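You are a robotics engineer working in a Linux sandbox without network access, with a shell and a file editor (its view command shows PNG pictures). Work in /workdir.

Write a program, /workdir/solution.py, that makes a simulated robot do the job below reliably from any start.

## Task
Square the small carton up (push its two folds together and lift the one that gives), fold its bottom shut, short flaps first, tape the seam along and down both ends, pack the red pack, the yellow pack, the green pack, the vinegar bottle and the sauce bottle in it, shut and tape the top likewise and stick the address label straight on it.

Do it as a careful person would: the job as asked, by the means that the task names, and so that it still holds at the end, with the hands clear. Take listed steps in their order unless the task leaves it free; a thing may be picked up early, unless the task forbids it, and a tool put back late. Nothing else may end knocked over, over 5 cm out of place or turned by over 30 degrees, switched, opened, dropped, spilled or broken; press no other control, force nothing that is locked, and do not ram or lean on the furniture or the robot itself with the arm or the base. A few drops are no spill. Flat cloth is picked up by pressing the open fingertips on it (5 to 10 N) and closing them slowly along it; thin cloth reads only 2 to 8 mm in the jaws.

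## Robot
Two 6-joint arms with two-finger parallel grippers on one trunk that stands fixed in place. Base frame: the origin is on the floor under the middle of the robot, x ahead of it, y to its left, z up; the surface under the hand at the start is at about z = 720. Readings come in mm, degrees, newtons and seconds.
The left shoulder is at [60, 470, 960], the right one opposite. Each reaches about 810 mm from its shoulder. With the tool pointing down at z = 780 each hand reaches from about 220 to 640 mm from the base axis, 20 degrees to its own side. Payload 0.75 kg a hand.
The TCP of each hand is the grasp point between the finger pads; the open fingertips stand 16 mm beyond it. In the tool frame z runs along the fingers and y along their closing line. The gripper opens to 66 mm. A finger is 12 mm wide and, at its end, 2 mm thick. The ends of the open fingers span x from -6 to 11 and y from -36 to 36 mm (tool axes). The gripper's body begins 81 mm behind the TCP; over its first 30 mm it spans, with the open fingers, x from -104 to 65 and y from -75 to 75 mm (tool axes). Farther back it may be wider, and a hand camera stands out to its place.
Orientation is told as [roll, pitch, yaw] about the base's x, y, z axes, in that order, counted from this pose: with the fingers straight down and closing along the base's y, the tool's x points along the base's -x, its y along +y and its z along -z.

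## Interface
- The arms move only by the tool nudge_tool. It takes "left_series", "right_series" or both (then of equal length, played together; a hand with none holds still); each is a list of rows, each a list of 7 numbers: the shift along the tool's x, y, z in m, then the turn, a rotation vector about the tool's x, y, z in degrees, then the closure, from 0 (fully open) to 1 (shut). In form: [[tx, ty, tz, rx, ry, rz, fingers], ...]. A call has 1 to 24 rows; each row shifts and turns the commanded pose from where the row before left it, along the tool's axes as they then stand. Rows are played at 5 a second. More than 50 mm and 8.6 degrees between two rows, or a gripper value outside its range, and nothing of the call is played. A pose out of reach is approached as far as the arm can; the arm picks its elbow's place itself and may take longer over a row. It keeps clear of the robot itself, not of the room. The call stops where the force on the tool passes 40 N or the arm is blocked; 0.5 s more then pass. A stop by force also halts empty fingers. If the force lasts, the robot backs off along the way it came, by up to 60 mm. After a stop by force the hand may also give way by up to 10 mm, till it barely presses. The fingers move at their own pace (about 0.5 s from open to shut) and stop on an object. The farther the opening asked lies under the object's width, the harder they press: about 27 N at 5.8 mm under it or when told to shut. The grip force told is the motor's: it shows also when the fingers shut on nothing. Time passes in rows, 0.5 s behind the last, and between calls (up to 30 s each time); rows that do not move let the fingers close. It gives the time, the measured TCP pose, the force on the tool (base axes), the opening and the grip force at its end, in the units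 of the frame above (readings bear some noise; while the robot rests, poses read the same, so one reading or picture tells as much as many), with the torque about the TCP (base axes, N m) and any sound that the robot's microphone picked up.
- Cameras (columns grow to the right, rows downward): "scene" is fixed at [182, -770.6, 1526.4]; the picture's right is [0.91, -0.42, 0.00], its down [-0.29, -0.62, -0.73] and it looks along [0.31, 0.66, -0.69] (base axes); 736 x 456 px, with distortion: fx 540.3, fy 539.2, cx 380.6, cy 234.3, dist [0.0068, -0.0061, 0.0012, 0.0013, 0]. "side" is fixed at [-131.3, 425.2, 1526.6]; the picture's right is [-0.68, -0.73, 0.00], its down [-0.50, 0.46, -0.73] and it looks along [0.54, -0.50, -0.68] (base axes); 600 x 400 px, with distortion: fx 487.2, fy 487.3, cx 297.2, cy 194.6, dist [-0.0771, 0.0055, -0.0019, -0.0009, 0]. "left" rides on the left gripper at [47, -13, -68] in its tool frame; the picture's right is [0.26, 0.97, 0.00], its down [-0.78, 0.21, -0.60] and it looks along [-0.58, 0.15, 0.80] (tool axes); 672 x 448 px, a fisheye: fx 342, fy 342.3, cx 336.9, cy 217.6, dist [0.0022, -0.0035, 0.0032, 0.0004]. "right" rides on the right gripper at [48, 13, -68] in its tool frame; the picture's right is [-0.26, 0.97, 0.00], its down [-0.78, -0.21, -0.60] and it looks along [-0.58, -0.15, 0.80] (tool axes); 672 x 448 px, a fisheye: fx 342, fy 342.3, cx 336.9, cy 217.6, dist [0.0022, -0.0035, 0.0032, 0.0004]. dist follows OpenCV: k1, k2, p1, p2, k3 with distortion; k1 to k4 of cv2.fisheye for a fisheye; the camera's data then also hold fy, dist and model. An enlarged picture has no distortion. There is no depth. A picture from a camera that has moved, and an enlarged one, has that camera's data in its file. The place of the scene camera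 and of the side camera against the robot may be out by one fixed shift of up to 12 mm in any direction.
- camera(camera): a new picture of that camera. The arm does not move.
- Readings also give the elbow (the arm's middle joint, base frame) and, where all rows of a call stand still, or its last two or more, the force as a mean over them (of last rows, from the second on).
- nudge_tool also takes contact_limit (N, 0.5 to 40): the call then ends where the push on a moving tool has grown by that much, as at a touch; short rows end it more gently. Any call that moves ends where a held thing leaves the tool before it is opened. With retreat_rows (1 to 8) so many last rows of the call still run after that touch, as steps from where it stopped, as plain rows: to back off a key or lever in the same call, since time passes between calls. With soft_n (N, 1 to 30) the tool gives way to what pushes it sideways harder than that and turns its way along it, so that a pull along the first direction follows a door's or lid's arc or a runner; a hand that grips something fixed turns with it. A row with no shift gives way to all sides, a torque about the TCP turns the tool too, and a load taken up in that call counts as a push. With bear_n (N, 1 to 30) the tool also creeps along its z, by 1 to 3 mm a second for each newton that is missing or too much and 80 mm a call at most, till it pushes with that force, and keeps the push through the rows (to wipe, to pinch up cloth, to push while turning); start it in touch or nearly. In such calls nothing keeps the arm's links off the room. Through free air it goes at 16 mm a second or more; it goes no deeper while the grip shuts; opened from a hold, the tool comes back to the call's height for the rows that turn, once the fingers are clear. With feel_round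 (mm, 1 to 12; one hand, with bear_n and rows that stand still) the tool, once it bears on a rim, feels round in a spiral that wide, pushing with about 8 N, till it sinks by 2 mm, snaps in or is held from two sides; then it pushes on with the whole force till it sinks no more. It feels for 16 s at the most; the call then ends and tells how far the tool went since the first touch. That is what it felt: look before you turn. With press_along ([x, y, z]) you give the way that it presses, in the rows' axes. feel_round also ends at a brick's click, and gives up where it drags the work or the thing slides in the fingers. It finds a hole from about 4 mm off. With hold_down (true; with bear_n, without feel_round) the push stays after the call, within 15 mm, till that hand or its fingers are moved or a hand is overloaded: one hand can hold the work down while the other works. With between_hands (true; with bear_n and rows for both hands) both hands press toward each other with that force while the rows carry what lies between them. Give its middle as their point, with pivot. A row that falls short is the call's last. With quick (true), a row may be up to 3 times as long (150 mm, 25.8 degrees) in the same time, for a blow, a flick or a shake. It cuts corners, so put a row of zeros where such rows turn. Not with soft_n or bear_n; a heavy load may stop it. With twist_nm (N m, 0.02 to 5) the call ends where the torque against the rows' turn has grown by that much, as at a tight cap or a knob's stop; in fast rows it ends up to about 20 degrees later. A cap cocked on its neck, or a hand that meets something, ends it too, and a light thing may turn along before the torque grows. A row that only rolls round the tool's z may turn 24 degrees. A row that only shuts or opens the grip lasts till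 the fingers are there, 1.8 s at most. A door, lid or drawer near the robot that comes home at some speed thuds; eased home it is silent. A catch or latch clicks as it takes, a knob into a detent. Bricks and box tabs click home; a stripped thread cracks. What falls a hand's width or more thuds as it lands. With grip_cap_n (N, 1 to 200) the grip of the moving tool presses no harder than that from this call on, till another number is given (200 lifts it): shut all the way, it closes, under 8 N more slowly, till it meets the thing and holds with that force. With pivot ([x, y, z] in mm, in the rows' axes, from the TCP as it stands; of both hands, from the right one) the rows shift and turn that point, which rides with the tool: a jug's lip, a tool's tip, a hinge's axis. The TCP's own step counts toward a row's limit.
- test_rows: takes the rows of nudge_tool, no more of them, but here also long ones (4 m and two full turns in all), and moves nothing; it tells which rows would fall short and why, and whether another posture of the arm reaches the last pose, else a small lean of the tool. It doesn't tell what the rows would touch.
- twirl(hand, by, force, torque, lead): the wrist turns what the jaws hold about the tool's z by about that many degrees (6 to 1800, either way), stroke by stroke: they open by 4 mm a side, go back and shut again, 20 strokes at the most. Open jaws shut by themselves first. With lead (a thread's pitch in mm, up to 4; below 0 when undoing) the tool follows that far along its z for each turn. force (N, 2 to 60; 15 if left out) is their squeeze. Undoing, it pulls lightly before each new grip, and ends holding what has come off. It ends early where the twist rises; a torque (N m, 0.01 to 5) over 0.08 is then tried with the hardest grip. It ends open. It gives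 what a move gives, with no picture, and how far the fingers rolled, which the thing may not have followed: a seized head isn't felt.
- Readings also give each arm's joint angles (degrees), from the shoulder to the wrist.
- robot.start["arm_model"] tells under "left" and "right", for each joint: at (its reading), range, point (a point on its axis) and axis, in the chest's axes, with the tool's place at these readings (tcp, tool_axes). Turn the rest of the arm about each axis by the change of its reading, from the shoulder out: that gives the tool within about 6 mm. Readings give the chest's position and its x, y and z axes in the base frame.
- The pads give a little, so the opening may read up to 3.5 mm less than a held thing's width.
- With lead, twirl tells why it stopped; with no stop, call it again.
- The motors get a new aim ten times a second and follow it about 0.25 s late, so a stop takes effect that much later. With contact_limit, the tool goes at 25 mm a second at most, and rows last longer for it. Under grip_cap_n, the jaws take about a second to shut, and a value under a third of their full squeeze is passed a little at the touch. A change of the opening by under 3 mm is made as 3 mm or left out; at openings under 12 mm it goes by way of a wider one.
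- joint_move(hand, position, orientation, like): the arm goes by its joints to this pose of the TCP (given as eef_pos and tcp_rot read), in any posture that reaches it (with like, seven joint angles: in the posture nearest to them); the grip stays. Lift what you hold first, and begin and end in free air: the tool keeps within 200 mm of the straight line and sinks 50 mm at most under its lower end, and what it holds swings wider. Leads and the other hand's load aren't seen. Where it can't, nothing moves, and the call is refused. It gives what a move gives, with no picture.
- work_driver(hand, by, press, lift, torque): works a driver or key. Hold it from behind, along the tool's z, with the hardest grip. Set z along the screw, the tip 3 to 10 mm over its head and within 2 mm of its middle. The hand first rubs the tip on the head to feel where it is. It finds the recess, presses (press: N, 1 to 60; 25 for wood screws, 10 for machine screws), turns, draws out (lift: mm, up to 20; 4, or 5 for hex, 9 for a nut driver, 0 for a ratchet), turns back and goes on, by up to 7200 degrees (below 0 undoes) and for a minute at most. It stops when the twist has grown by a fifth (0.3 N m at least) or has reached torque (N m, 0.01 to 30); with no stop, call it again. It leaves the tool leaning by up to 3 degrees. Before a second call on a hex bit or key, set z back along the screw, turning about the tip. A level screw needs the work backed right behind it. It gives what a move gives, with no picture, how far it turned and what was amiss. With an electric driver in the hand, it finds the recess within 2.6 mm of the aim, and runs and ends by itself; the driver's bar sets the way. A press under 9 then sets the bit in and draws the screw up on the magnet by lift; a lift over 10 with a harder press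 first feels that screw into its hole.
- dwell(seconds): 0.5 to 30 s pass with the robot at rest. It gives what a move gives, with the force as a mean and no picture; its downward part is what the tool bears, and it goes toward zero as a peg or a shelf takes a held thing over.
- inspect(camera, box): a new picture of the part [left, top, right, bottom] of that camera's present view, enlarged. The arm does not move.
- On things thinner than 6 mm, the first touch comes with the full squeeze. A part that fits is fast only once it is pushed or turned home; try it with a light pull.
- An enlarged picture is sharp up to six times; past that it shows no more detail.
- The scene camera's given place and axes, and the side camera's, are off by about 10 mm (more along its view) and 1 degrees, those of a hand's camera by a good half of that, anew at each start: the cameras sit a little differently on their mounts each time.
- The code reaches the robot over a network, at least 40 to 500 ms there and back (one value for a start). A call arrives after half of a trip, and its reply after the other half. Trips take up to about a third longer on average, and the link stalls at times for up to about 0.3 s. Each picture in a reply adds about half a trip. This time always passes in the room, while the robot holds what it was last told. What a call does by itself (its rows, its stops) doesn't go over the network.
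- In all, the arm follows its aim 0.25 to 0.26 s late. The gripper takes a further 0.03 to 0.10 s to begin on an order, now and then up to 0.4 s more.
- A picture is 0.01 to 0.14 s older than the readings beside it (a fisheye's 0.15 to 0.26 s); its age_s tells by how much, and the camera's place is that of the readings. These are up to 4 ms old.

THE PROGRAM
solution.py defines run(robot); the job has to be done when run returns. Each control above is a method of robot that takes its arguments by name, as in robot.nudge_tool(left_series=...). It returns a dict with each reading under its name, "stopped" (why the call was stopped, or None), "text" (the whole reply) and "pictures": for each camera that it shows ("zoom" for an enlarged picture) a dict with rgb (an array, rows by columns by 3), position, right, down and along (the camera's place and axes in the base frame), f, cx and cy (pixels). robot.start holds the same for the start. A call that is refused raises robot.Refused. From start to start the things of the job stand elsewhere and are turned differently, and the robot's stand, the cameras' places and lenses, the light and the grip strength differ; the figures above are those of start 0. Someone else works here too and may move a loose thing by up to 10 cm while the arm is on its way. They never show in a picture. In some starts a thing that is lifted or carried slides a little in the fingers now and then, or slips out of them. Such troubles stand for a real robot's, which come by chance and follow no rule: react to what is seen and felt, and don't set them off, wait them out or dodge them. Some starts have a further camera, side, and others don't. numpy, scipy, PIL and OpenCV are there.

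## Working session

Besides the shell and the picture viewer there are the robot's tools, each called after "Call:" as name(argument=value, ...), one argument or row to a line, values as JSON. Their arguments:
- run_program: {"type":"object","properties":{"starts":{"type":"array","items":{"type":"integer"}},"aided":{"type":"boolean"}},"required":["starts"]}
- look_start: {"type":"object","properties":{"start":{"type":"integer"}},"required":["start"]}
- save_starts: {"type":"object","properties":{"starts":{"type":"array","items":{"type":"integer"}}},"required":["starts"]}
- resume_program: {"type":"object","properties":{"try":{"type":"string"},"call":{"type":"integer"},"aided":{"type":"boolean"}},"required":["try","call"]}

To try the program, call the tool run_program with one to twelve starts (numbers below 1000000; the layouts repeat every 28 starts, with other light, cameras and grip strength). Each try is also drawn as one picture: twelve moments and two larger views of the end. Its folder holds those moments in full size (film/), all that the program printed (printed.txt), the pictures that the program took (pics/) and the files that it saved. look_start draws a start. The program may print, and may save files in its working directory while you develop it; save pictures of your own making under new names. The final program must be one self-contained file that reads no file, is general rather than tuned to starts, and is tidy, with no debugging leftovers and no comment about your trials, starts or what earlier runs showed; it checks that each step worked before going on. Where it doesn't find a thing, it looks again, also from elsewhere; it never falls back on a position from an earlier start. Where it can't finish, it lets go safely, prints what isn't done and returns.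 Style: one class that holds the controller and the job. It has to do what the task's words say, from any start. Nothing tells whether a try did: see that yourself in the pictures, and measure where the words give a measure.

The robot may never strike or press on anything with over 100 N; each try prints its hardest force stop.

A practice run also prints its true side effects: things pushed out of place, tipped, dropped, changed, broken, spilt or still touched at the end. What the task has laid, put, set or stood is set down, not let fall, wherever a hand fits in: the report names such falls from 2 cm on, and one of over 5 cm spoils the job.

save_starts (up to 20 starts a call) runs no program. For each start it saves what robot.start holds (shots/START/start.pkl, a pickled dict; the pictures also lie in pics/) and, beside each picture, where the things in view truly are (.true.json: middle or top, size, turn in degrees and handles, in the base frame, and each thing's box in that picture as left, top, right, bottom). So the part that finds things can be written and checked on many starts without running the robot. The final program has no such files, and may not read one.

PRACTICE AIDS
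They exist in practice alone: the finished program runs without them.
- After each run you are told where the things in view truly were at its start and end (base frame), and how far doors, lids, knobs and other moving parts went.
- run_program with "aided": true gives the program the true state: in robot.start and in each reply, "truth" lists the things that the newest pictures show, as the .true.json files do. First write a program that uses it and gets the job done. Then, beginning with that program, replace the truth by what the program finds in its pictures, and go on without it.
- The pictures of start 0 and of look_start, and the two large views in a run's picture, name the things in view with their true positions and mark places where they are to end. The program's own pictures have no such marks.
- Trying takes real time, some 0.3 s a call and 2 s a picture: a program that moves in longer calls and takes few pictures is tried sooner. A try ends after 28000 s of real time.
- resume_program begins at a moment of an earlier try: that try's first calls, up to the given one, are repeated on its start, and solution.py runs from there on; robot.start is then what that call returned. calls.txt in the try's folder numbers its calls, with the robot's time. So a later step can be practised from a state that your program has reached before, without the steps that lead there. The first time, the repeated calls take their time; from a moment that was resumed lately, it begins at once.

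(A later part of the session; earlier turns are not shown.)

```bash
cd /workdir && cat src/m_square.py src/m_carry.py
```

```text
    # ------------------------------------------------------------------ squaring up

    @staticmethod
    def fold_touch(hand, style, angle, out=0.0, up=0.0):
        """Fingertip and tool pose, in the flat carton's frame, on a fold when the walls stand at an angle.

        Only a fingertip's very edge can start a fold, since a flat face clamps its two layers. The left
        hand backs the lower layer with a corner, turned aside so that its other finger clears the rising wall.
        The style is the place along the folds, the left fold's travel, and which way round the hand is.
        """
        offset, travel, side = style
        angle = np.asarray(angle, float)
        zero = np.zeros(angle.shape)
        start = travel * (1 - cos(np.minimum(angle, 90))) - 185
        if hand == 'left':
            turn, lean, back = (np.interp(angle, [0, 22, 45, 65, 90], v) for v in
                                ([55, 55, 78, 85, 85], [30, 30, 22, 15, 12], [0, 0, 14, 30, 48]))
            tip = np.array([-2, -33.0 * side, 16])
            R = rot(Y, -back) @ rot(Z, side * turn) @ rot(Y, -lean) @ axes(-Z, y=X * side)
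            point = [start - out, offset + zero, 1 + 15 * sin(back) + up]
        else:
            lean, tip = np.interp(angle, [0, 20, 60, 90], [10, 14, 14, 8]), np.array([3, 33.0 * side, 16])
            R = rot(Y, lean) @ axes(-Z, y=X * side)
            point = [start + 220 + 150 * cos(angle) + out, offset + zero, 3.7 + 150 * sin(angle) + up]
        return tip, touching(np.stack(point, axis=-1), R, tip)

    def plan_squaring(self):
        """Where the flat carton has to lie, and how each hand is to touch its fold, for both hands to fit."""
        flat, blocks = self.things['flat carton'], self.obstacles('flat carton', 'table')
        moves = np.array(list(itertools.product(range(-80, 21, 20), range(-80, 61, 20), range(-18, 19, 6))))
        places = flat @ pose(moves * [1, 1, 0], rot(Z, moves[:, 2]))
        halfway = flat @ pose(moves * [0.5, 0.5, 0], rot(Z, moves[:, 2] / 2))
        rim = block_points((-185, 185), (-143, 143), (5, 6), 20)
        free = np.minimum(distance(place(places, rim), blocks), distance(place(halfway, rim), blocks) + 4)
        effort = length(moves * [1, 1, 3]) / 25 + 6 * moves.any(1)
        angles, best = np.array([2, 2, 22, 45, 65, 90, 135]), (-np.inf,)
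        for travel, offset in itertools.product((150, 110, 75), (0, -25, 25, -45, 45)):
            cost = effort + abs(offset) / 12 + (150 - travel) / 40
            worth = np.flatnonzero(((free > 9) | ~moves.any(1)) & (20 - cost > best[0]))
            room = distance(place(places[worth], along([[(travel - 295, w, 106) for w in (-143, 143)]], 20)[0]), blocks)
            sides = {}
            for hand in HANDS:
                paths = [self.fold_touch(hand, (offset, travel, side), angles, up=80 * np.eye(7)[0])[1] for side in (1, -1)]
                scores = ease(hand, places[worth, None, None] @ paths, hand_points(OPENING, 8), blocks)
                room, sides[hand] = np.minimum(room, scores.max(1)), 1 - 2 * scores.argmax(1)
            for k, score in enumerate(np.minimum(room, 20) - cost[worth]):
                if score > best[0]:
                    best = (score, room[k], places[worth[k]], {h: (offset, travel, sides[h][k]) for h in HANDS})
        return best[1:]

    def slide_carton(self, target):
        """Presses on the flat carton with both hands and draws it to another place."""
        flat, blocks = self.things['flat carton'], self.obstacles('flat carton', 'table')
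        way = np.concatenate([[pose(50 * Z) @ flat, flat], between(flat, target, 12), [pose(50 * Z) @ target]])
        paths = {}
        for hand in HANDS:
            s = SIDE[hand]
            presses = [touching((-s * u, w, 10), axes(-Z + s * X * tan(lean), y=Y * flip), TIP) for lean in (0, 18, 32)
                       for u, w in ((100, 0), (130, -30), (70, -30), (130, -90)) for flip in (1, -1)]
            options = way @ np.array(presses)[:, None]
            paths[hand] = options[np.minimum(ease(hand, options, hand_points(OPENING, 8), blocks), 25).argmax()]
        self.travel({h: paths[h][0] for h in HANDS}, opening={h: OPENING for h in HANDS})
        self.move({h: pose(6 * Z) @ paths[h][1] for h in HANDS}, step=15, free=True)
        self.move({h: paths[h][1] for h in HANDS}, rows=3, push={h: (-9 * Z, TIP) for h in HANDS})
        drag = {h: 5 * unit(paths[h][-2, :3, 3] - paths[h][1, :3, 3]) for h in HANDS}
        self.follow({h: paths[h][2:5] for h in HANDS}, push={h: (drag[h] - 9 * Z, TIP) for h in HANDS})
        self.follow({h: paths[h][5:-1] for h in HANDS})
        self.move({h: paths[h][-2] for h in HANDS}, rows=2, push={h: (-6 * Z, TIP) for h in HANDS})
        self.move({h: paths[h][-1] for h in HANDS}, step=12, push={h: NO_PUSH for h in HANDS})
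        self.things['flat carton'] = target

    def open_sleeve(self, styles, height):
        """Pushes the folds together, lifts the right one and works the creases. False if it stays flat."""
        flat = self.things['flat carton']
        u, tips, level_of = flat[:3, 0], {h: self.fold_touch(h, styles[h], 0)[0] for h in HANDS}, {}

        def at(angle, out=0.0, up=0.0, hands=HANDS):
            return {h: flat @ self.fold_touch(h, styles[h], angle, out, up + level_of.get(h, 0))[1] for h in hands}

        def squeeze(force):
            return {h: (force * (SIDE[h] * u - 0.17 * Z * (h == 'left' and force > 9)), tips[h]) for h in HANDS}

        def tip(hand):
            return place(inv(flat) @ self.tool(hand), tips[hand])

        self.travel(at(2, 9, 80), opening={h: OPENING for h in HANDS})
        self.settle(at(2, 9, 25))
        self.settle(at(2, 9, 6))
        self.move({**at(2, 9, -5, ['left']), **at(2, 9, -13, ['right'])}, step=4)
        level_of = {'left': tip('left')[2] - 1, 'right': tip('right')[2] + height}
        self.move(at(2, 9, 7), free=True)
        self.settle({**at(2, 7, 1.5, ['left']), **at(2, 7, 0, ['right'])}, tolerance=0.7)
        self.move(at(2), rows=4, push=squeeze(2))
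        self.note('touch')
        self.move(at(2), rows=3, push=squeeze(10))
        self.note(2)
        self.move(at(8), rows=4)
        self.move(at(8), rows=4, push=squeeze(26))
        self.note(8)
        for angle, force in ((15, 26), (24, 22), (34, 15)):
            self.move(at(angle), rows=5, push=squeeze(force))
            self.note(angle)
            if not -15 < length(tip('right') - tip('left')) - 220 - 150 * cos(angle) < 15:
                self.move(at(4, 9, 60), rows=8, step=8, push={h: NO_PUSH for h in HANDS})
                return False
        for angle, force in ((46, 9), (60, 5), (74, 3), (88, 2)):
            self.move(at(angle), rows=5, step=8, push=squeeze(force))
            self.note(angle)
        self.move(at(88, 0, -6, ['right']), rows=4, push={'right': (-2 * u - 7 * Z, tips['right'])})
        self.move(at(88, 25, 20, ['left']), step=12, push={'left': NO_PUSH})
        self.move(at(60, 10, 190, ['left']))
        self.move(at(60, 60, 230, ['left']))
        self.follow(at(np.linspace(92, 137, 14), 0, -2, ['right']), push={'right': (-u - 3 * Z, tips['right'])})
        self.note(135)
        self.take(self.robot.dwell(seconds=9))
        self.follow(at(np.arange(135, 89, -5), 5, 4, ['right']), push={'right': NO_PUSH})
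        self.move(at(90, 22, 14, ['right']), step=10)
        self.move(at(90, 22, 70, ['right']))
        del self.things['flat carton']
        self.things['box'] = flat @ pose((styles['left'][1] - 75, 0, 76.6), rot(X, -90))
        return True
    # ------------------------------------------------------------------ carrying the box between the hands

    def box_level(self):
        """The level frame in the box's middle."""
        box = self.things['box']
        return level(*box[:3, 3], yaw_of(box))

    def box_points(self, spacing):
        size, middle = np.array(self.shapes['box'])
        return block_points(*np.column_stack([middle - size / 2, middle + size / 2]), spacing)

    def box_way(self, box, goal, turn, n):
        """Level frames and box poses on the way to (x, y, yaw), rolled about u by `turn`, just clear of the table."""
        k = np.r_[0, np.linspace(0, 1, n), 1]
        start = np.r_[box[:2, 3], yaw_of(box)]
        track = start + np.outer(k, np.array(goal) - start)
        frames = pose(track * [1, 1, 0], rot(Z, track[:, 2]))
        turns = rot(X, turn * k) @ rot(Z, -start[2]) @ box[:3, :3]
        depth = -(self.box_points(999) @ np.swapaxes(turns, 1, 2))[..., 2].min(1)
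        frames[:, 2, 3] = TABLE + depth + np.r_[0, [16] * n, 0]
        return frames, frames @ pose(R=turns), k

    @staticmethod
    def end_touch(hand, grip, turn, k):
        """Tool poses in the box's level frame for a hand that presses on an end wall while the box rolls."""
        lean, first, last = grip
        inward, rise = SIDE[hand] * X, 30 * (Z + (turn != 0) * rot(X, -turn) @ Z)
        R = rot(X, first + (last - first) * k) @ axes(sin(lean) * inward - cos(lean) * Z, x=-inward)
        return touching(rot(X, turn * k) @ rise - 113.5 * inward, R, END_TIP)

    def plan_carry(self, box, goal, turn):
        """The room that there is for a carry, and the best grips.

        The left hand rolls the box on two fingertips, set aslant so that they also keep it square; the
        right one is a pivot. Both lean far out, where their rubber pads touch the card.
        """
        frames, boxes, k = self.box_way(box, goal, turn, 7)
        room = distance(place(boxes, self.box_points(30)), self.obstacles('box', 'table'))[1:].min() + 5
        slants = itertools.product((0, 20, -20, 40, 60), repeat=2) if turn else [(a, a) for a in (0, 20, -20, 35)]
        choices = {'left': [(lean, slant - turn / 2, slant + turn / 2) for lean in (58, 50, 66)
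                            for slant in (0, 15, -15, 30 * (turn == 0))],
                   'right': [(lean, *slant) for slant in slants for lean in (60, 55)]}
        grips, own, blocks = {}, block(np.eye(4), *self.shapes['box']), self.obstacles('box')
        self.dbg={'box':round(room)}
        for hand in HANDS if room > 0 else ():
            tools = frames @ np.array([self.end_touch(hand, grip, turn, k) for grip in choices[hand]])
            points = hand_points(8 if turn and hand == 'right' else OPENING, 30)
            clear = pose(-20 * SIDE[hand] * frames[[0, -1], :3, 0] + 40 * Z) @ tools[:, [0, -1]]
            scores = np.minimum(ease(hand, np.concatenate([clear[:, :1], tools, clear[:, 1:]], axis=1), points, blocks),
                                distance(place((inv(boxes) @ tools)[:, 1::3], points), [own]).min(1) + 20)
            self.dbg[hand]=round(scores.max())
            grips[hand], room = choices[hand][np.minimum(scores, 22).argmax()], min(room, scores.max())
        return room, grips

    def carry(self, goal, turn):
        """Takes the box between the hands, rolls it and sets it down at (x, y, yaw)."""
        room, grips = self.plan_carry(self.things['box'], goal, turn)
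        print('carry', goal, turn, round(room), grips)
        if room < 2:
            raise Trouble('there is no room to turn the carton')
        frames, boxes, k = self.box_way(self.things['box'], goal, turn, 25 if turn else 13)
        tools = {h: frames @ self.end_touch(h, grips[h], turn, k) for h in HANDS}

        def at(i, out=0.0, up=0.0):
            return {h: pose(up * Z - out * SIDE[h] * frames[i, :3, 0]) @ tools[h][i] for h in HANDS}

        def squeeze(i, force):
            return {h: (SIDE[h] * force * frames[i, :3, 0], END_TIP) for h in HANDS}

        self.travel(at(0, 20, 40), opening={'left': OPENING, 'right': 8 if turn else OPENING})
        self.move(at(0, 20), free=True)
        self.settle(at(0, 8))
        self.move(at(0), rows=3, push=squeeze(0, 2))
        self.move(at(0), rows=4, push=squeeze(0, 14))
        self.note('squeezed')
        self.move(at(1, up=4), rows=4)
        self.note('lifted')
        for i in range(2, len(k) - 1, 6):
            self.follow({h: pose(4 * Z) @ tools[h][i:i + 6] for h in HANDS}, push=squeeze(i + 5, 14))
            self.note(i, frame=frames[i + 5])
        self.move(at(-1, up=-2), rows=6)
        self.note('down', frame=frames[-1])
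        self.move(at(-1), rows=4, push=squeeze(-1, 0))
        self.move(at(-1, 20), step=7)
        self.move(at(-1, 20, 40), free=True)
        self.things['box'] = boxes[-1]

    def roll_box(self, turn, goal):
        """Brings the box to (x, y, yaw), rolled by a quarter or half turn, with a stop on the way where that helps."""
        box = self.things['box']
        if abs(turn) < 180 and self.plan_carry(box, goal, turn)[0] > 12:
            return self.carry(goal, turn)
        best, middle = (-np.inf,), (box[:2, 3] + goal[:2]) / 2
        stops = [np.r_[middle + (dx, dy), yaw] for dx in (0, 35, -30) for yaw in (-65, -50, -80) for dy in (0, 40, -40)]
        for stop, turns in itertools.product(stops, ((90, 90), (-90, -90)) if abs(turn) == 180 else ((turn, 0), (0, turn))):
            room = self.plan_carry(box, stop, turns[0])[0]
            if room > best[0]:
                room = min(room, self.plan_carry(self.box_way(box, stop, turns[0], 2)[1][-1], goal, turns[1])[0])
            if room > best[0]:
                best = (room, stop, turns)
            if room > 20:
                break
        self.carry(best[1], best[2][0])
        self.carry(goal, best[2][1])
```

```bash
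cd /workdir && cat src/m_flaps.py src/m_job.py src/m_sight.py src/c_optics.py
```

```text
    # ------------------------------------------------------------------ folding the flaps

    @staticmethod
    def flap_touch(hinge, inward, R, tip, angle, radius):
        """Tool pose that puts a fingertip on the outside of a folded flap, and the way that it pushes there."""
        radial, normal = sin(angle) * inward + cos(angle) * Z, cos(angle) * inward - sin(angle) * Z
        return touching(hinge + radius * radial - 2 * normal, R, tip), tip, normal, radial

    def short_touch(self, hand, angle):
        s = SIDE[hand]
        R = axes(-Z + s * X * tan(25) - s * Y * tan(8), y=-X)
        return self.flap_touch(np.array([-110 * s, 0, 64]), s * X, R, (3, 18 * s, 16), angle, 56 - angle / 45)

    def far_touch(self, angle, lean=22, opening=OPENING, radius=57):
        R = axes(-Z - Y * tan(lean) + X * tan(32), y=Y)
        return self.flap_touch(np.array([-20, 75, 68]), -Y, R, (3, opening / 2, 16), angle, radius)

    @staticmethod
    def straddle(roll, opening, up=0.0):
        """The right hand across the near flap: one finger holds the short flap down, the other rolls over."""
        apart_by = cos(roll) * -Y + sin(roll) * np.array([-sin(25), 0, cos(25)])
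        R = axes((-cos(25), 0, -sin(25)), y=apart_by)
        return touching(np.array([78, -25, 60 + up]) + apart_by * (opening / 2 + 1), R, (8, 0, 16))

    def flap_poses(self):
        """The poses that each hand goes through in folding the flaps, as separate strokes."""
        return {'left': [[self.short_touch('left', a)[0] for a in (-12, 45, 98)],
                         [self.far_touch(a)[0] for a in (-12, 58)] + [self.far_touch(90, 0, 44, 54)[0]]],
                'right': [[self.short_touch('right', a)[0] for a in (-12, 45, 98)],
                          [self.straddle(5, 66, 80), self.straddle(5, 66), self.straddle(45, 62), self.straddle(85, 41),
                           self.straddle(85, 54) @ pose(-80 * Z)]]}

    def fold_short_flaps(self, box):
        """Both hands fold a short flap each and stay on them."""
        above = {h: pose(50 * Z) @ box @ self.short_touch(h, -12)[0] for h in HANDS}
        self.travel(above, opening={h: 36 for h in HANDS})
        self.settle(above, tolerance=2)
        self.settle({h: box @ self.short_touch(h, -12)[0] for h in HANDS}, tolerance=2)
        for angle in (-4, 4, 12, 20, 28, 36, 44, 52, 60, 75, 90, 98):
            touches = {h: self.short_touch(h, angle) for h in HANDS}
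            force = np.interp(angle, [0, 15, 90], [0, 6, 4.5])
            self.move({h: box @ t[0] for h, t in touches.items()}, rows=3,
                      push={h: (force * box[:3, :3] @ t[2], t[1]) for h, t in touches.items()})
            if angle in (20, 44, 75, 98): self.note(angle, frame=box)
        self.take(self.robot.dwell(seconds=2))

    def fold_near_flap(self, box):
        """The right hand lets its short flap go, takes it again from the end and rolls the near flap over it."""
        self.move({'right': box @ self.short_touch('right', 45)[0]}, step=12, push={'right': NO_PUSH})
        self.move({'right': box @ pose((35, 0, 70)) @ self.short_touch('right', 20)[0]}, opening={'right': OPENING})
        self.travel({'right': box @ self.straddle(5, OPENING, 110)})
        self.settle({'right': box @ self.straddle(5, OPENING, 45)}, tolerance=2)
        self.move({'right': box @ self.straddle(5, OPENING, 22)})
        up = 0.0
        for roll, opening in ((5, 66), (15, 66), (25, 66), (35, 66), (45, 62), (55, 58), (65, 53), (75, 47), (85, 41)):
            force = np.interp(roll, [25, 45, 85], [0, 6, 4])
            self.move({'right': box @ self.straddle(roll, opening, up)}, rows=4, opening={'right': opening},
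                      push={'right': (force * box[:3, 1] - (12 + force) * Z, TIP)})
            up = np.clip(up + 0.7 * (self.tool('right') - self.wanted('right'))[2, 3] + 1.5, -8, 20)
            if roll in (5, 45, 65, 85): self.note(('roll', roll, round(up)), frame=box)

    def fold_far_flap(self, box):
        """The left hand folds the far flap, adding force as it lags, and then takes over both long flaps."""
        self.move({'left': pose(50 * Z - 25 * box[:3, 0]) @ self.wanted('left')}, step=12, push={'left': NO_PUSH})
        self.shift({'left': 60 * Z - 10 * box[:3, 0]}, opening={'left': OPENING})
        self.note('left off', frame=box)
        self.travel({'left': pose(60 * Z) @ box @ self.far_touch(-12)[0]})
        self.settle({'left': box @ self.far_touch(-12)[0]}, tolerance=2)
        angle, force = -2.0, 0.0
        for _ in range(25):
            angle = min(angle + 9, 58)
            T, tip, normal, radial = self.far_touch(angle)
            force = max(force, np.interp(angle, [0, 12], [0, 5]))
            self.move({'left': box @ T}, rows=2, push={'left': (force * box[:3, :3] @ (normal - 0.4 * radial), tip)})
            at = place(inv(box) @ self.tool('left'), tip)
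            reached = atan(75 - at[1] - 2 * normal[1], at[2] + 2 * normal[2] - 68)
            force = np.clip(force + 0.25 * (place(T, tip) - at) @ normal, 0, 15)
            self.note(('far', round(angle), round(reached), round(force)), frame=box)
            if reached > 55:
                break
            angle = min(angle, reached + 3)
        else:
            raise Trouble('the far flap does not fold')
        self.move({'left': box @ self.far_touch(58, 10, 66, 54)[0]}, rows=4)
        self.move({'left': box @ self.far_touch(58, 0, 62, 54)[0]}, rows=4, opening={'left': 62},
                  push={'left': (-14 * Z - 2 * box[:3, 1], TIP)})
        self.note('both', frame=box)

    def fold_flaps(self):
        """Folds the upper flaps, short ones first, and presses their creases in."""
        box = self.box_level()
        self.fold_short_flaps(box)
        self.fold_near_flap(box)
        self.fold_far_flap(box)
        self.shift({'right': 3 * Z}, rows=3, opening={'right': 54}, push={'right': NO_PUSH})
        self.move({'right': self.wanted('right') @ pose(-80 * Z)}, step=10)
        self.shift({'right': 60 * Z})
        self.note('out', frame=box)
        for angle, opening, force in ((66, 54, 15), (75, 48, 16), (88, 44, 16), (75, 48, 0), (60, 58, 0), (45, 66, 0)):
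            self.move({'left': box @ self.far_touch(angle, 0, opening, 54)[0]}, rows=4, opening={'left': opening},
                      push={'left': (-force * Z, TIP)})
            self.note(angle, frame=box)
        self.shift({'left': 60 * Z})
    # ------------------------------------------------------------------ the job

    def survey(self):
        """Looks over the table with both hand cameras and calibrates the arms from the pictures."""
        views = []
        for postures in SURVEY:
            self.swing(dict(zip(HANDS, np.array(postures, float))))
            self.drive({h: [self.goal[h]] * 2 for h in HANDS})
            views += [self.view_of(h, self.robot.camera(camera=h)['pictures'][h]) for h in HANDS]
        if self.calibrate(views) < 200:
            raise Trouble('the cameras show too little to calibrate the arms')
        return views
    # ------------------------------------------------------------------ cameras

    def photo(self, hand):
        """A picture of a hand's camera with the arm at rest."""
        self.drive({hand: [self.goal[hand]]})
        picture = self.robot.camera(camera=hand)['pictures'][hand]
        return self.view_of(hand, picture)

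    def view_of(self, hand, picture):
        given = pose(picture['position'], axes(picture['along'], x=np.array(picture['right'])))
        view = {'rgb': picture['rgb'], 'hand': hand, 'model': picture['model'], 'dist': np.array(picture['dist']),
                'focal': np.array([picture['f'], picture['fy']]), 'centre': np.array([picture['cx'], picture['cy']]),
                'read': self.joints(hand) - self.zero[hand] - BACKLASH * self.sense[hand],
                'seat': inv(self.read_pose(hand)) @ given, 'opening': self.reply[hand + '_width']}
        return self.locate(view)

    def locate(self, view, slack=0.0):
        """Gives a picture the pose that follows from the present calibration."""
        hand = view['hand']
        view['joints'] = view['read'] + self.zero[hand] + slack
        view['tool'] = forward(hand, view['joints'])
        view['pose'] = view['tool'] @ self.mount[hand] @ view['seat']
        return view

    def calibrate(self, views):
        """Finds the joints' zero errors and the cameras' seats from points seen in pairs of pictures.

        Each picture also gets a little slack of its own in every joint. Returns the number of
        point pairs that agree with the result.
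        """
        found, pairs = [features(view) for view in views], []
        for i, j in itertools.combinations(range(len(views)), 2):
            a, b = matches(found[i], found[j])
            moved = length(a - b) > 6
            if moved.sum() >= 8:
                pairs.append((i, j, sight_lines(views[i], a[moved]), sight_lines(views[j], b[moved])))
        steady = {}
        for hand in HANDS:
            own = [view for view in views if view['hand'] == hand]
            steady[hand] = dict(own[0], grey=np.percentile([v['rgb'].mean(2) for v in own], 70, axis=0).astype('f'))
        spread = np.array(([2, 1, 1, 4, 3, 3] + [5, 5, 5, 0.3, 0.3, 0.3]) * 2 + [0.08] * 6 * len(views))
        state, agreeing = np.zeros(len(spread)), 0
        for tolerance in [30, 20, 14, 10, 7, 5, 3.5, 2.5, 2, 1.5, 1.2, 1, 0.8] + [0.7] * 7:
            effects = self.apply_calibration(views, state)
            normal, gradient, agreeing = np.diag(spread ** -2.0), state / spread ** 2, 0
            for i, j, a, b in pairs:
                A, B = views[i]['pose'], views[j]['pose']
                a, b, base = a @ A[:3, :3].T, b @ B[:3, :3].T, B[:3, 3] - A[:3, 3]
                e, across = unit(base), np.cross(a, b)
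                scale = views[i]['focal'][0] / np.hypot(length(np.cross(a, e)), length(np.cross(b, e)))
                miss = across @ e * scale
                slide = (across - np.outer(across @ e, e)) / length(base)
                rows = (np.hstack([-slide, np.radians(np.cross(a, np.cross(b, e)))]) @ effects[i]
                        + np.hstack([slide, np.radians(np.cross(b, np.cross(e, a)))]) @ effects[j]) * scale[:, None]
                weight = 1 / (1 + (miss / tolerance) ** 2) ** 2 / tolerance ** 2
                normal += rows.T * weight @ rows
                gradient += rows.T @ (weight * miss)
                agreeing += np.sum(np.abs(miss) < 1)
            for hand, first in zip(HANDS, (6, 18)) if tolerance < 2 else ():
                miss, rows = self.finger_misses(steady[hand], 12 if tolerance > 1 else 5)
                weight = 0.5 / (1 + (miss / tolerance / 3) ** 2)
                normal[first:first + 6, first:first + 6] += rows.T * weight @ rows
                gradient[first:first + 6] += rows.T @ (weight * miss)
            state -= np.linalg.solve(normal, gradient)
        self.apply_calibration(views, state)
        return agreeing

    def apply_calibration(self, views, state):
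        """Adopts a calibration and tells how each camera pose changes with each of its numbers."""
        for hand, part in zip(HANDS, state[:24].reshape(2, 12)):
            self.goal[hand] = self.goal[hand] + part[:6] - self.zero[hand]
            self.zero[hand] = part[:6].copy()
            eye = next(view['seat'][:3, 3] for view in views if view['hand'] == hand)
            self.mount[hand] = pose(eye + part[6:9], rot(part[9:])) @ pose(-eye)
        effects = np.zeros((len(views), 6, len(state)))
        for k, view in enumerate(views):
            own, first = slice(24 + 6 * k, 30 + 6 * k), 12 * HANDS.index(view['hand'])
            self.locate(view, state[own])
            J = jacobian(view['hand'], view['joints'], view['pose'][:3, 3])
            effects[k][:, own] = effects[k][:, first:first + 6] = J
            effects[k][:, first + 6:first + 12] = np.kron(np.eye(2), view['tool'][:3, :3])
        return effects

    def finger_misses(self, view, reach):
        """How far the fingers' outline is drawn from where it is seen, and how the camera's seat changes that."""
        view = dict(view, pose=self.mount[view['hand']] @ view['seat'])
        points, ways = along(np.concatenate([FINGER_OUTLINE, FINGER_OUTLINE[:, ::-1] * [1, -1, 1]]), 3)
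        grey, uv, normal = cross_sections(view, view['grey'], points, ways, reach)
        offset, _ = peaks(ndimage.gaussian_filter1d(np.nan_to_num(grey), 1.5, axis=1, order=1))
        arms = np.radians(points - view['pose'][:3, 3])
        changes = [X, Y, Z] + [np.cross(e, arms) for e in (X, Y, Z)]
        return -offset, np.stack([((pixels(view, points - c) - uv) * normal).sum(1) for c in changes], axis=1)


def pixels(view, points):
    """Where points of the base frame appear in a picture."""
    p = (np.asarray(points, float) - view['pose'][:3, 3]) @ view['pose'][:3, :3]
    k = view['dist']
    if view['model'] == 'fisheye':
        r = np.maximum(length(p[..., :2]), 1e-9)
        t = np.arctan2(r, p[..., 2])
        xy = p[..., :2] * (t * np.polyval([*k[::-1], 1], t * t) / r)[..., None]
    else:
        xy = p[..., :2] / np.maximum(p[..., 2:], 1)
        x, y, r2 = xy[..., 0], xy[..., 1], np.minimum((xy * xy).sum(-1), 1.5)
        xy = (xy * np.polyval([k[4], k[1], k[0], 1], r2)[..., None]
              + np.stack([2 * k[2] * x * y + k[3] * (r2 + 2 * x * x), k[2] * (r2 + 2 * y * y) + 2 * k[3] * x * y], -1))
    return xy * view['focal'] + view['centre']


def sight_lines(view, uv):
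    """Unit vectors in the camera's frame through pixels of a fisheye picture."""
    xy = (np.asarray(uv, float) - view['centre']) / view['focal']
    t = r = np.maximum(length(xy), 1e-9)
    for _ in range(4):
        t = r / np.polyval([*view['dist'][::-1], 1], t * t)
    return np.concatenate([xy * (np.sin(t) / r)[..., None], np.cos(t)[..., None]], axis=-1)


def features(view):
    grey = cv2.createCLAHE(2.0, (6, 4)).apply(cv2.cvtColor(view['rgb'], cv2.COLOR_RGB2GRAY))
    keys, looks = cv2.SIFT_create(2500, contrastThreshold=0.015).detectAndCompute(grey, None)
    if len(keys) < 2:
        return np.zeros((2, 2)), np.zeros((2, 128), np.float32)
    return np.array([k.pt for k in keys]) - 0.25, np.sqrt(looks / np.maximum(looks.sum(1, keepdims=True), 1))


def matches(first, second):
    """Pixels of two pictures that look alike, and like no others."""
    likeness = first[1] @ second[1].T
    rows, best = np.arange(len(likeness)), likeness.argmax(1)
    mutual, top = likeness.argmax(0)[best] == rows, likeness[rows, best]
    likeness[rows, best] = 0
    good = mutual & (1 - top < 0.55 * (1 - likeness.max(1)))
    return first[0][good], second[0][best[good]]


def sample(image, uv):
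    """Colours at pixel places of any shape; NaN outside the picture."""
    flat = uv.reshape(-1, 2).astype(np.float32)
    flat = np.concatenate([flat, np.zeros((-len(flat) % 1000, 2), np.float32)]).reshape(-1, 1000, 2)
    values = cv2.remap(image, flat, None, cv2.INTER_LINEAR, borderValue=(np.nan,) * 4)
    return values.reshape(-1, *image.shape[2:])[:uv.size // 2].reshape(uv.shape[:-1] + image.shape[2:])


def along(segments, spacing):
    """Points on line segments, and the direction at each."""
    points, ways = [], []
    for a, b in np.asarray(segments, float):
        n = max(1, round(length(b - a) / spacing))
        points.append(a + np.outer((np.arange(n) + 0.5) / n, b - a))
        ways.append(np.tile(unit(b - a), (n, 1)))
    return np.concatenate(points), np.concatenate(ways)


def cross_sections(view, image, points, ways, reach):
    """An image sampled every half pixel across model edges; also the edges' pixels and normals."""
    uv = pixels(view, points)
    way = unit(pixels(view, points + ways) - uv + 1e-9)
    normal = way[:, ::-1] * [1, -1]
    spots = uv[:, None] + np.arange(-reach, reach + 0.1, 0.5)[:, None] * normal[:, None]
    return np.mean([sample(image, spots + k * way[:, None]) for k in (-1.5, 0, 1.5)], axis=0), uv, normal


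def peaks(strength):
    """Offset from the middle (pixels) and height of each row's highest peak."""
    k = np.clip(strength.argmax(1), 1, strength.shape[1] - 2)
    a, b, c = (strength[np.arange(len(k)), k + i] for i in (-1, 0, 1))
    fine = np.clip((a - c) / np.minimum(2 * (a - 2 * b + c), -1e-9), -1, 1)
    return (k + fine - (strength.shape[1] - 1) / 2) / 2, b
```

```bash
cd /workdir && cat dv.py build.py mock.py; cat runs/065_start13/solution.py; cat /tmp/t3.py; cat tools/last.sh tools/log.sh
```

```text
"""Dev harness around job.Packer (not part of the final program)."""
import sys,pickle,os,time,traceback
import numpy as np
np.set_printoptions(precision=1,suppress=True,linewidth=170)
import job
from job import *
def tolog(): sys.stdout=open('log.txt','w',buffering=1)
class Spy:
    """wraps the robot: counts calls, keeps truths"""
    def __init__(s,robot,n=0):
        s.r=robot; s.start=robot.start; s.Refused=robot.Refused; s.T={}; s.n=n; s.note(robot.start)
    def note(s,r):
        s.last=r
        for t in r.get('truth',[]): s.T[t['name']]=t
    def __getattr__(s,k):
        f=getattr(s.r,k)
        def g(**a):
            r=f(**a); s.n+=1; s.note(r)
            if r.get('stopped'): print('   STOP',r['stopped'][:140])
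            for key in r:
                if 'approached' in key: print('   SHORT',key,r[key])
            return r
        return g
def ncalls(robot): return robot.n
def handcam(h):
    s=SIDE[h]; return pose([47,-13*s,-68],np.column_stack([unit([.26*s,.97,0]),unit([-.78,.21*s,-.6]),unit([-.58,.15*s,.8])]))
def view(h,eye,target,roll=0,up=16):
    C=handcam(h); ca=rot(Y,up)@C[:3,2]; d=unit(np.array(target,float)-eye)
    R=axes(d,x=rot(d,roll)@-X)@axes(ca,x=X).T
    return pose(np.array(eye,float)-R@C[:3,3],R)
def lv(t,z=TABLE): return level(t['centre'][0],t['centre'][1],z,t['yaw'])
def world(T):
    W={'flat carton':lv(T['small carton'])@pose((75,0,0))}
    for n in PACKS+BOTTLES: W[n]=lv(T[n],726)
    W['tray']=lv(T['yellow pack'])@pose((40,0,0)); W['label']=lv(T['address label'],795); W['feeder']=lv(T['address label'])@pose((0,26,0))
    W['gun']=lv(T['red tape gun']) if 'red tape gun' in T else level(W['feeder'][0,3]+20,W['feeder'][1,3]-160,TABLE,12)
    return W
MOCK=bool(os.environ.get('MOCK'))
class Dev(Packer):
    def __init__(s,robot,state=None):
        Packer.__init__(s,Spy(robot))
        if state:
            d=pickle.load(open(state,'rb')); s.robot.T={**d.pop('_T'),**s.robot.T}; s.robot.n=d.pop('_n'); s.__dict__.update(d)
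    def save(s,name):
        d={k:v for k,v in s.__dict__.items() if k not in('robot',)}; d['reply']={k:v for k,v in s.reply.items() if k not in('pictures','truth')}
        pickle.dump(dict(d,_T=s.robot.T,_n=s.robot.n),open(name+'.pkl','wb')); print('SAVED',name,'call',s.robot.n,'t',round(s.reply['t']))
    def carton(s):
        T={t['name']:t for t in s.robot.last.get('truth',[])}; sh=lambda n:''.join(w[0] for w in n.split()[2:])
        c=T.get('small carton'); return ' '.join(f"{sh(n)}:{t['now']:.0f}" for n,t in sorted(T.items()) if 'now' in t and 'carton' in n and abs(t['now'])>.5 and sh(n)!='bw')+(f" c{[int(x) for x in c['centre']]} {c['yaw']:.0f} {c['tilt']}" if c else '')
    def note(s,tag,hands=HANDS,frame=None):
        F=frame if frame is not None else s.things.get('box',s.things.get('flat carton',np.eye(4))); R=F[:3,:3].T
        print(tag,f"t{s.reply['t']:.0f}",*[f"{h[0]} e{R@(s.tool(h)-s.wanted(h))[:3,3]} F{(R@s.reply[h+'_force']).round().astype(int)}" for h in hands],'|',s.carton(),*s.sounds); s.sounds=[]
    def survey(s):
        if MOCK: s.swing({h:np.array(q,float) for h,q in zip(HANDS,SURVEY[-1])}); return []
        V=Packer.survey(s); pickle.dump((s.zero,s.mount,V,dict(s.robot.T)),open('survey.pkl','wb')); print('zero',*[s.zero[h] for h in HANDS]); return V
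    def peek(s,c='scene'): s.robot.camera(camera=c)
    def truebox(s,adopt=True):
        if MOCK: return
        s.peek(); c=s.robot.T['small carton']; B=s.things['box']; R=rot(Z,wrap(c['yaw']-yaw_of(B),180))@B[:3,:3]; N=pose(np.array(c['centre'])-75*R[:,1],R)
        print('box at',N[:3,3],round(yaw_of(N)),'off by',(inv(s.box_level())@N)[:3,3],round(yaw_of(N)-yaw_of(B)),'|',s.carton())
        if adopt: s.things['box']=N
def guard(f):
    def run(robot):
        if not MOCK: tolog()
        try: f(robot)
        except Exception: traceback.print_exc(file=sys.stdout)
    return run
"""Concatenates src/ into job.py (the self-contained program)."""
import glob
mod=''.join(open(f).read() for f in sorted(glob.glob('/workdir/src/[a-l]_*.py')))
order=['control','plan','sight','find','square','carry','flaps','tape','pack','label','job']
import os
meth='\n'.join(open(f'/workdir/src/m_{n}.py').read() for n in order if os.path.exists(f'/workdir/src/m_{n}.py'))
open('/workdir/job.py','w').write(mod+'\n\nclass Packer:\n    """The controller and the job."""\n\n'+meth+'\n\ndef run(robot):\n    Packer(robot).work()\n')
"""Kinematic stand-in for the robot (dev only)."""
import pickle,sys,copy,os
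sys.path.insert(0,'/workdir')
from job import *
class Refused(Exception): pass
class Mock:
    Refused=Refused
    def __init__(s,start=0,truth=None):
        s.start=pickle.load(open(f'/workdir/shots/{start}/start.pkl','rb')); s.t=0; s.calls=0; s.pics=0
        sys.path.insert(0,'/workdir/tools'); import layout
        s.truth=list((truth or layout.truth(start)).values()); s.start['truth']=s.truth
        s.aim={h:pose(s.start[h+'_eef_pos'],Rotation.from_euler('xyz',s.start[h+'_tcp_rot'],degrees=True).as_matrix()*[-1,1,-1]) for h in HANDS}; s.w={h:66. for h in HANDS}
    def reply(s):
        r=dict(stopped=None,text='',t=s.t,truth=s.truth); s.calls+=1
        for h in HANDS:
            q=inverse(h,s.aim[h]); q=q+sag(h,q); T=forward(h,q)
            r.update({h+'_eef_pos':T[:3,3].round(1).tolist(),h+'_tcp_rot':Rotation.from_matrix(T[:3,:3]*[-1,1,-1]).as_euler('xyz',degrees=True).round(1).tolist(),h+'_force':[0,0,0],h+'_moment':[0,0,0],h+'_width':s.w[h],h+'_gripper_force':0,h+'_joint angles':np.insert(q,2,0).round(1).tolist()})
        return r
    def nudge_tool(s,**k):
        n=set()
        for h in HANDS:
            for row in k.get(h+'_series',[]):
                assert length(np.array(row[:3]))<=.05 and length(np.array(row[3:6]))<=8.6 and 0<=row[6]<=1,row
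                s.aim[h]=s.aim[h]@pose(np.array(row[:3])*1000,rot(row[3:6])); s.w[h]=66*(1-row[6]); n.add(len(k[h+'_series']))
        assert len(n)==1 and 1<=max(n)<=24,n
        s.t+=.5+.2*max(n); return s.reply()
    def dwell(s,seconds): s.t+=seconds; return s.reply()
    def camera(s,camera): s.pics+=1; return dict(stopped=None,text='',pictures={camera:copy.deepcopy(s.start['pictures'][camera])},truth=s.truth)
    def inspect(s,camera,box): s.pics+=1; return dict(stopped=None,text='',pictures={'zoom':copy.deepcopy(s.start['pictures'][camera])},truth=s.truth)
if __name__=='__main__':
    os.environ['MOCK']='1'
    import runpy; os.makedirs('/tmp/mock',exist_ok=True); os.chdir('/tmp/mock'); os.environ['MOCK']='1'
    for a in sys.argv[1:] or ['0']:
        m=Mock(int(a)); runpy.run_path('/workdir/solution.py')['run'](m); sys.stdout=sys.__stdout__; print('start',a,'calls',m.calls,'pics',m.pics,'t',round(m.t))
import sys; sys.path.insert(0,'/workdir')
from dv import *
@guard
def run(robot):
    p=Dev(robot); p.survey(); p.things=world(p.robot.T); p.save('s0')
    for _ in range(3):
        room,F,st=p.plan_squaring(); D=inv(p.things['flat carton'])@F; print('plan',round(room),D[:2,3],round(yaw_of(D)),st)
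        if gap(D,np.eye(4))[0]<1 and abs(yaw_of(D))<1: break
        p.slide_carton(F); p.peek()
        if not MOCK: G=world(p.robot.T)['flat carton']; print('slide error',(inv(F)@G)[:2,3],yaw_of(inv(F)@G)); p.things['flat carton']=G
    p.save('s1'); print(p.open_sleeve(st,0))
    if MOCK: del p.things['flat carton']; p.things['box']=F@pose((st['left'][1]-75,0,76.6),rot(X,-90))
    p.rest(); p.truebox(); p.save('s2')
    p.roll_box(-90,np.array([360,-110,-42.])); p.rest(); p.truebox(); p.save('s3')
    p.fold_flaps(); p.rest(); p.truebox(); p.save('s4')
import sys; sys.path.insert(0,'/workdir'); sys.path.insert(0,'/workdir/tools')
from dv import *; import mock, layout
S=pickle.load(open('/workdir/cal/sleeves.pkl','rb'))
for s in range(0,28):
    p=Packer(mock.Mock(s)); p.things=S[s]; b=p.things['box']; t=time.time(); o=[]
    for g in ((360,-110,-42),(370,-130,-60),(*b[:2,3],yaw_of(b))): p.plan_carry(b,g,-90); o.append(list(p.dbg.values()))
    print(s,b[:2,3].round(),round(yaw_of(b)),*o)
#!/bin/bash
# montage of the pictures of the last run: last.sh cols scale [pattern] [run]
cd /workdir; R=${4:-$(ls -d runs/* | sort -V | tail -1)}
python3 tools/montage.py view/m.png $1 $2 $(ls $R/pics/*.png | grep -v '/000_' | grep -E "${3:-.}")
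#!/bin/bash
cd /workdir; R=$(ls -d runs/* | sort -V | tail -1); cat $R/log.txt | cut -c1-${1:-220}
```

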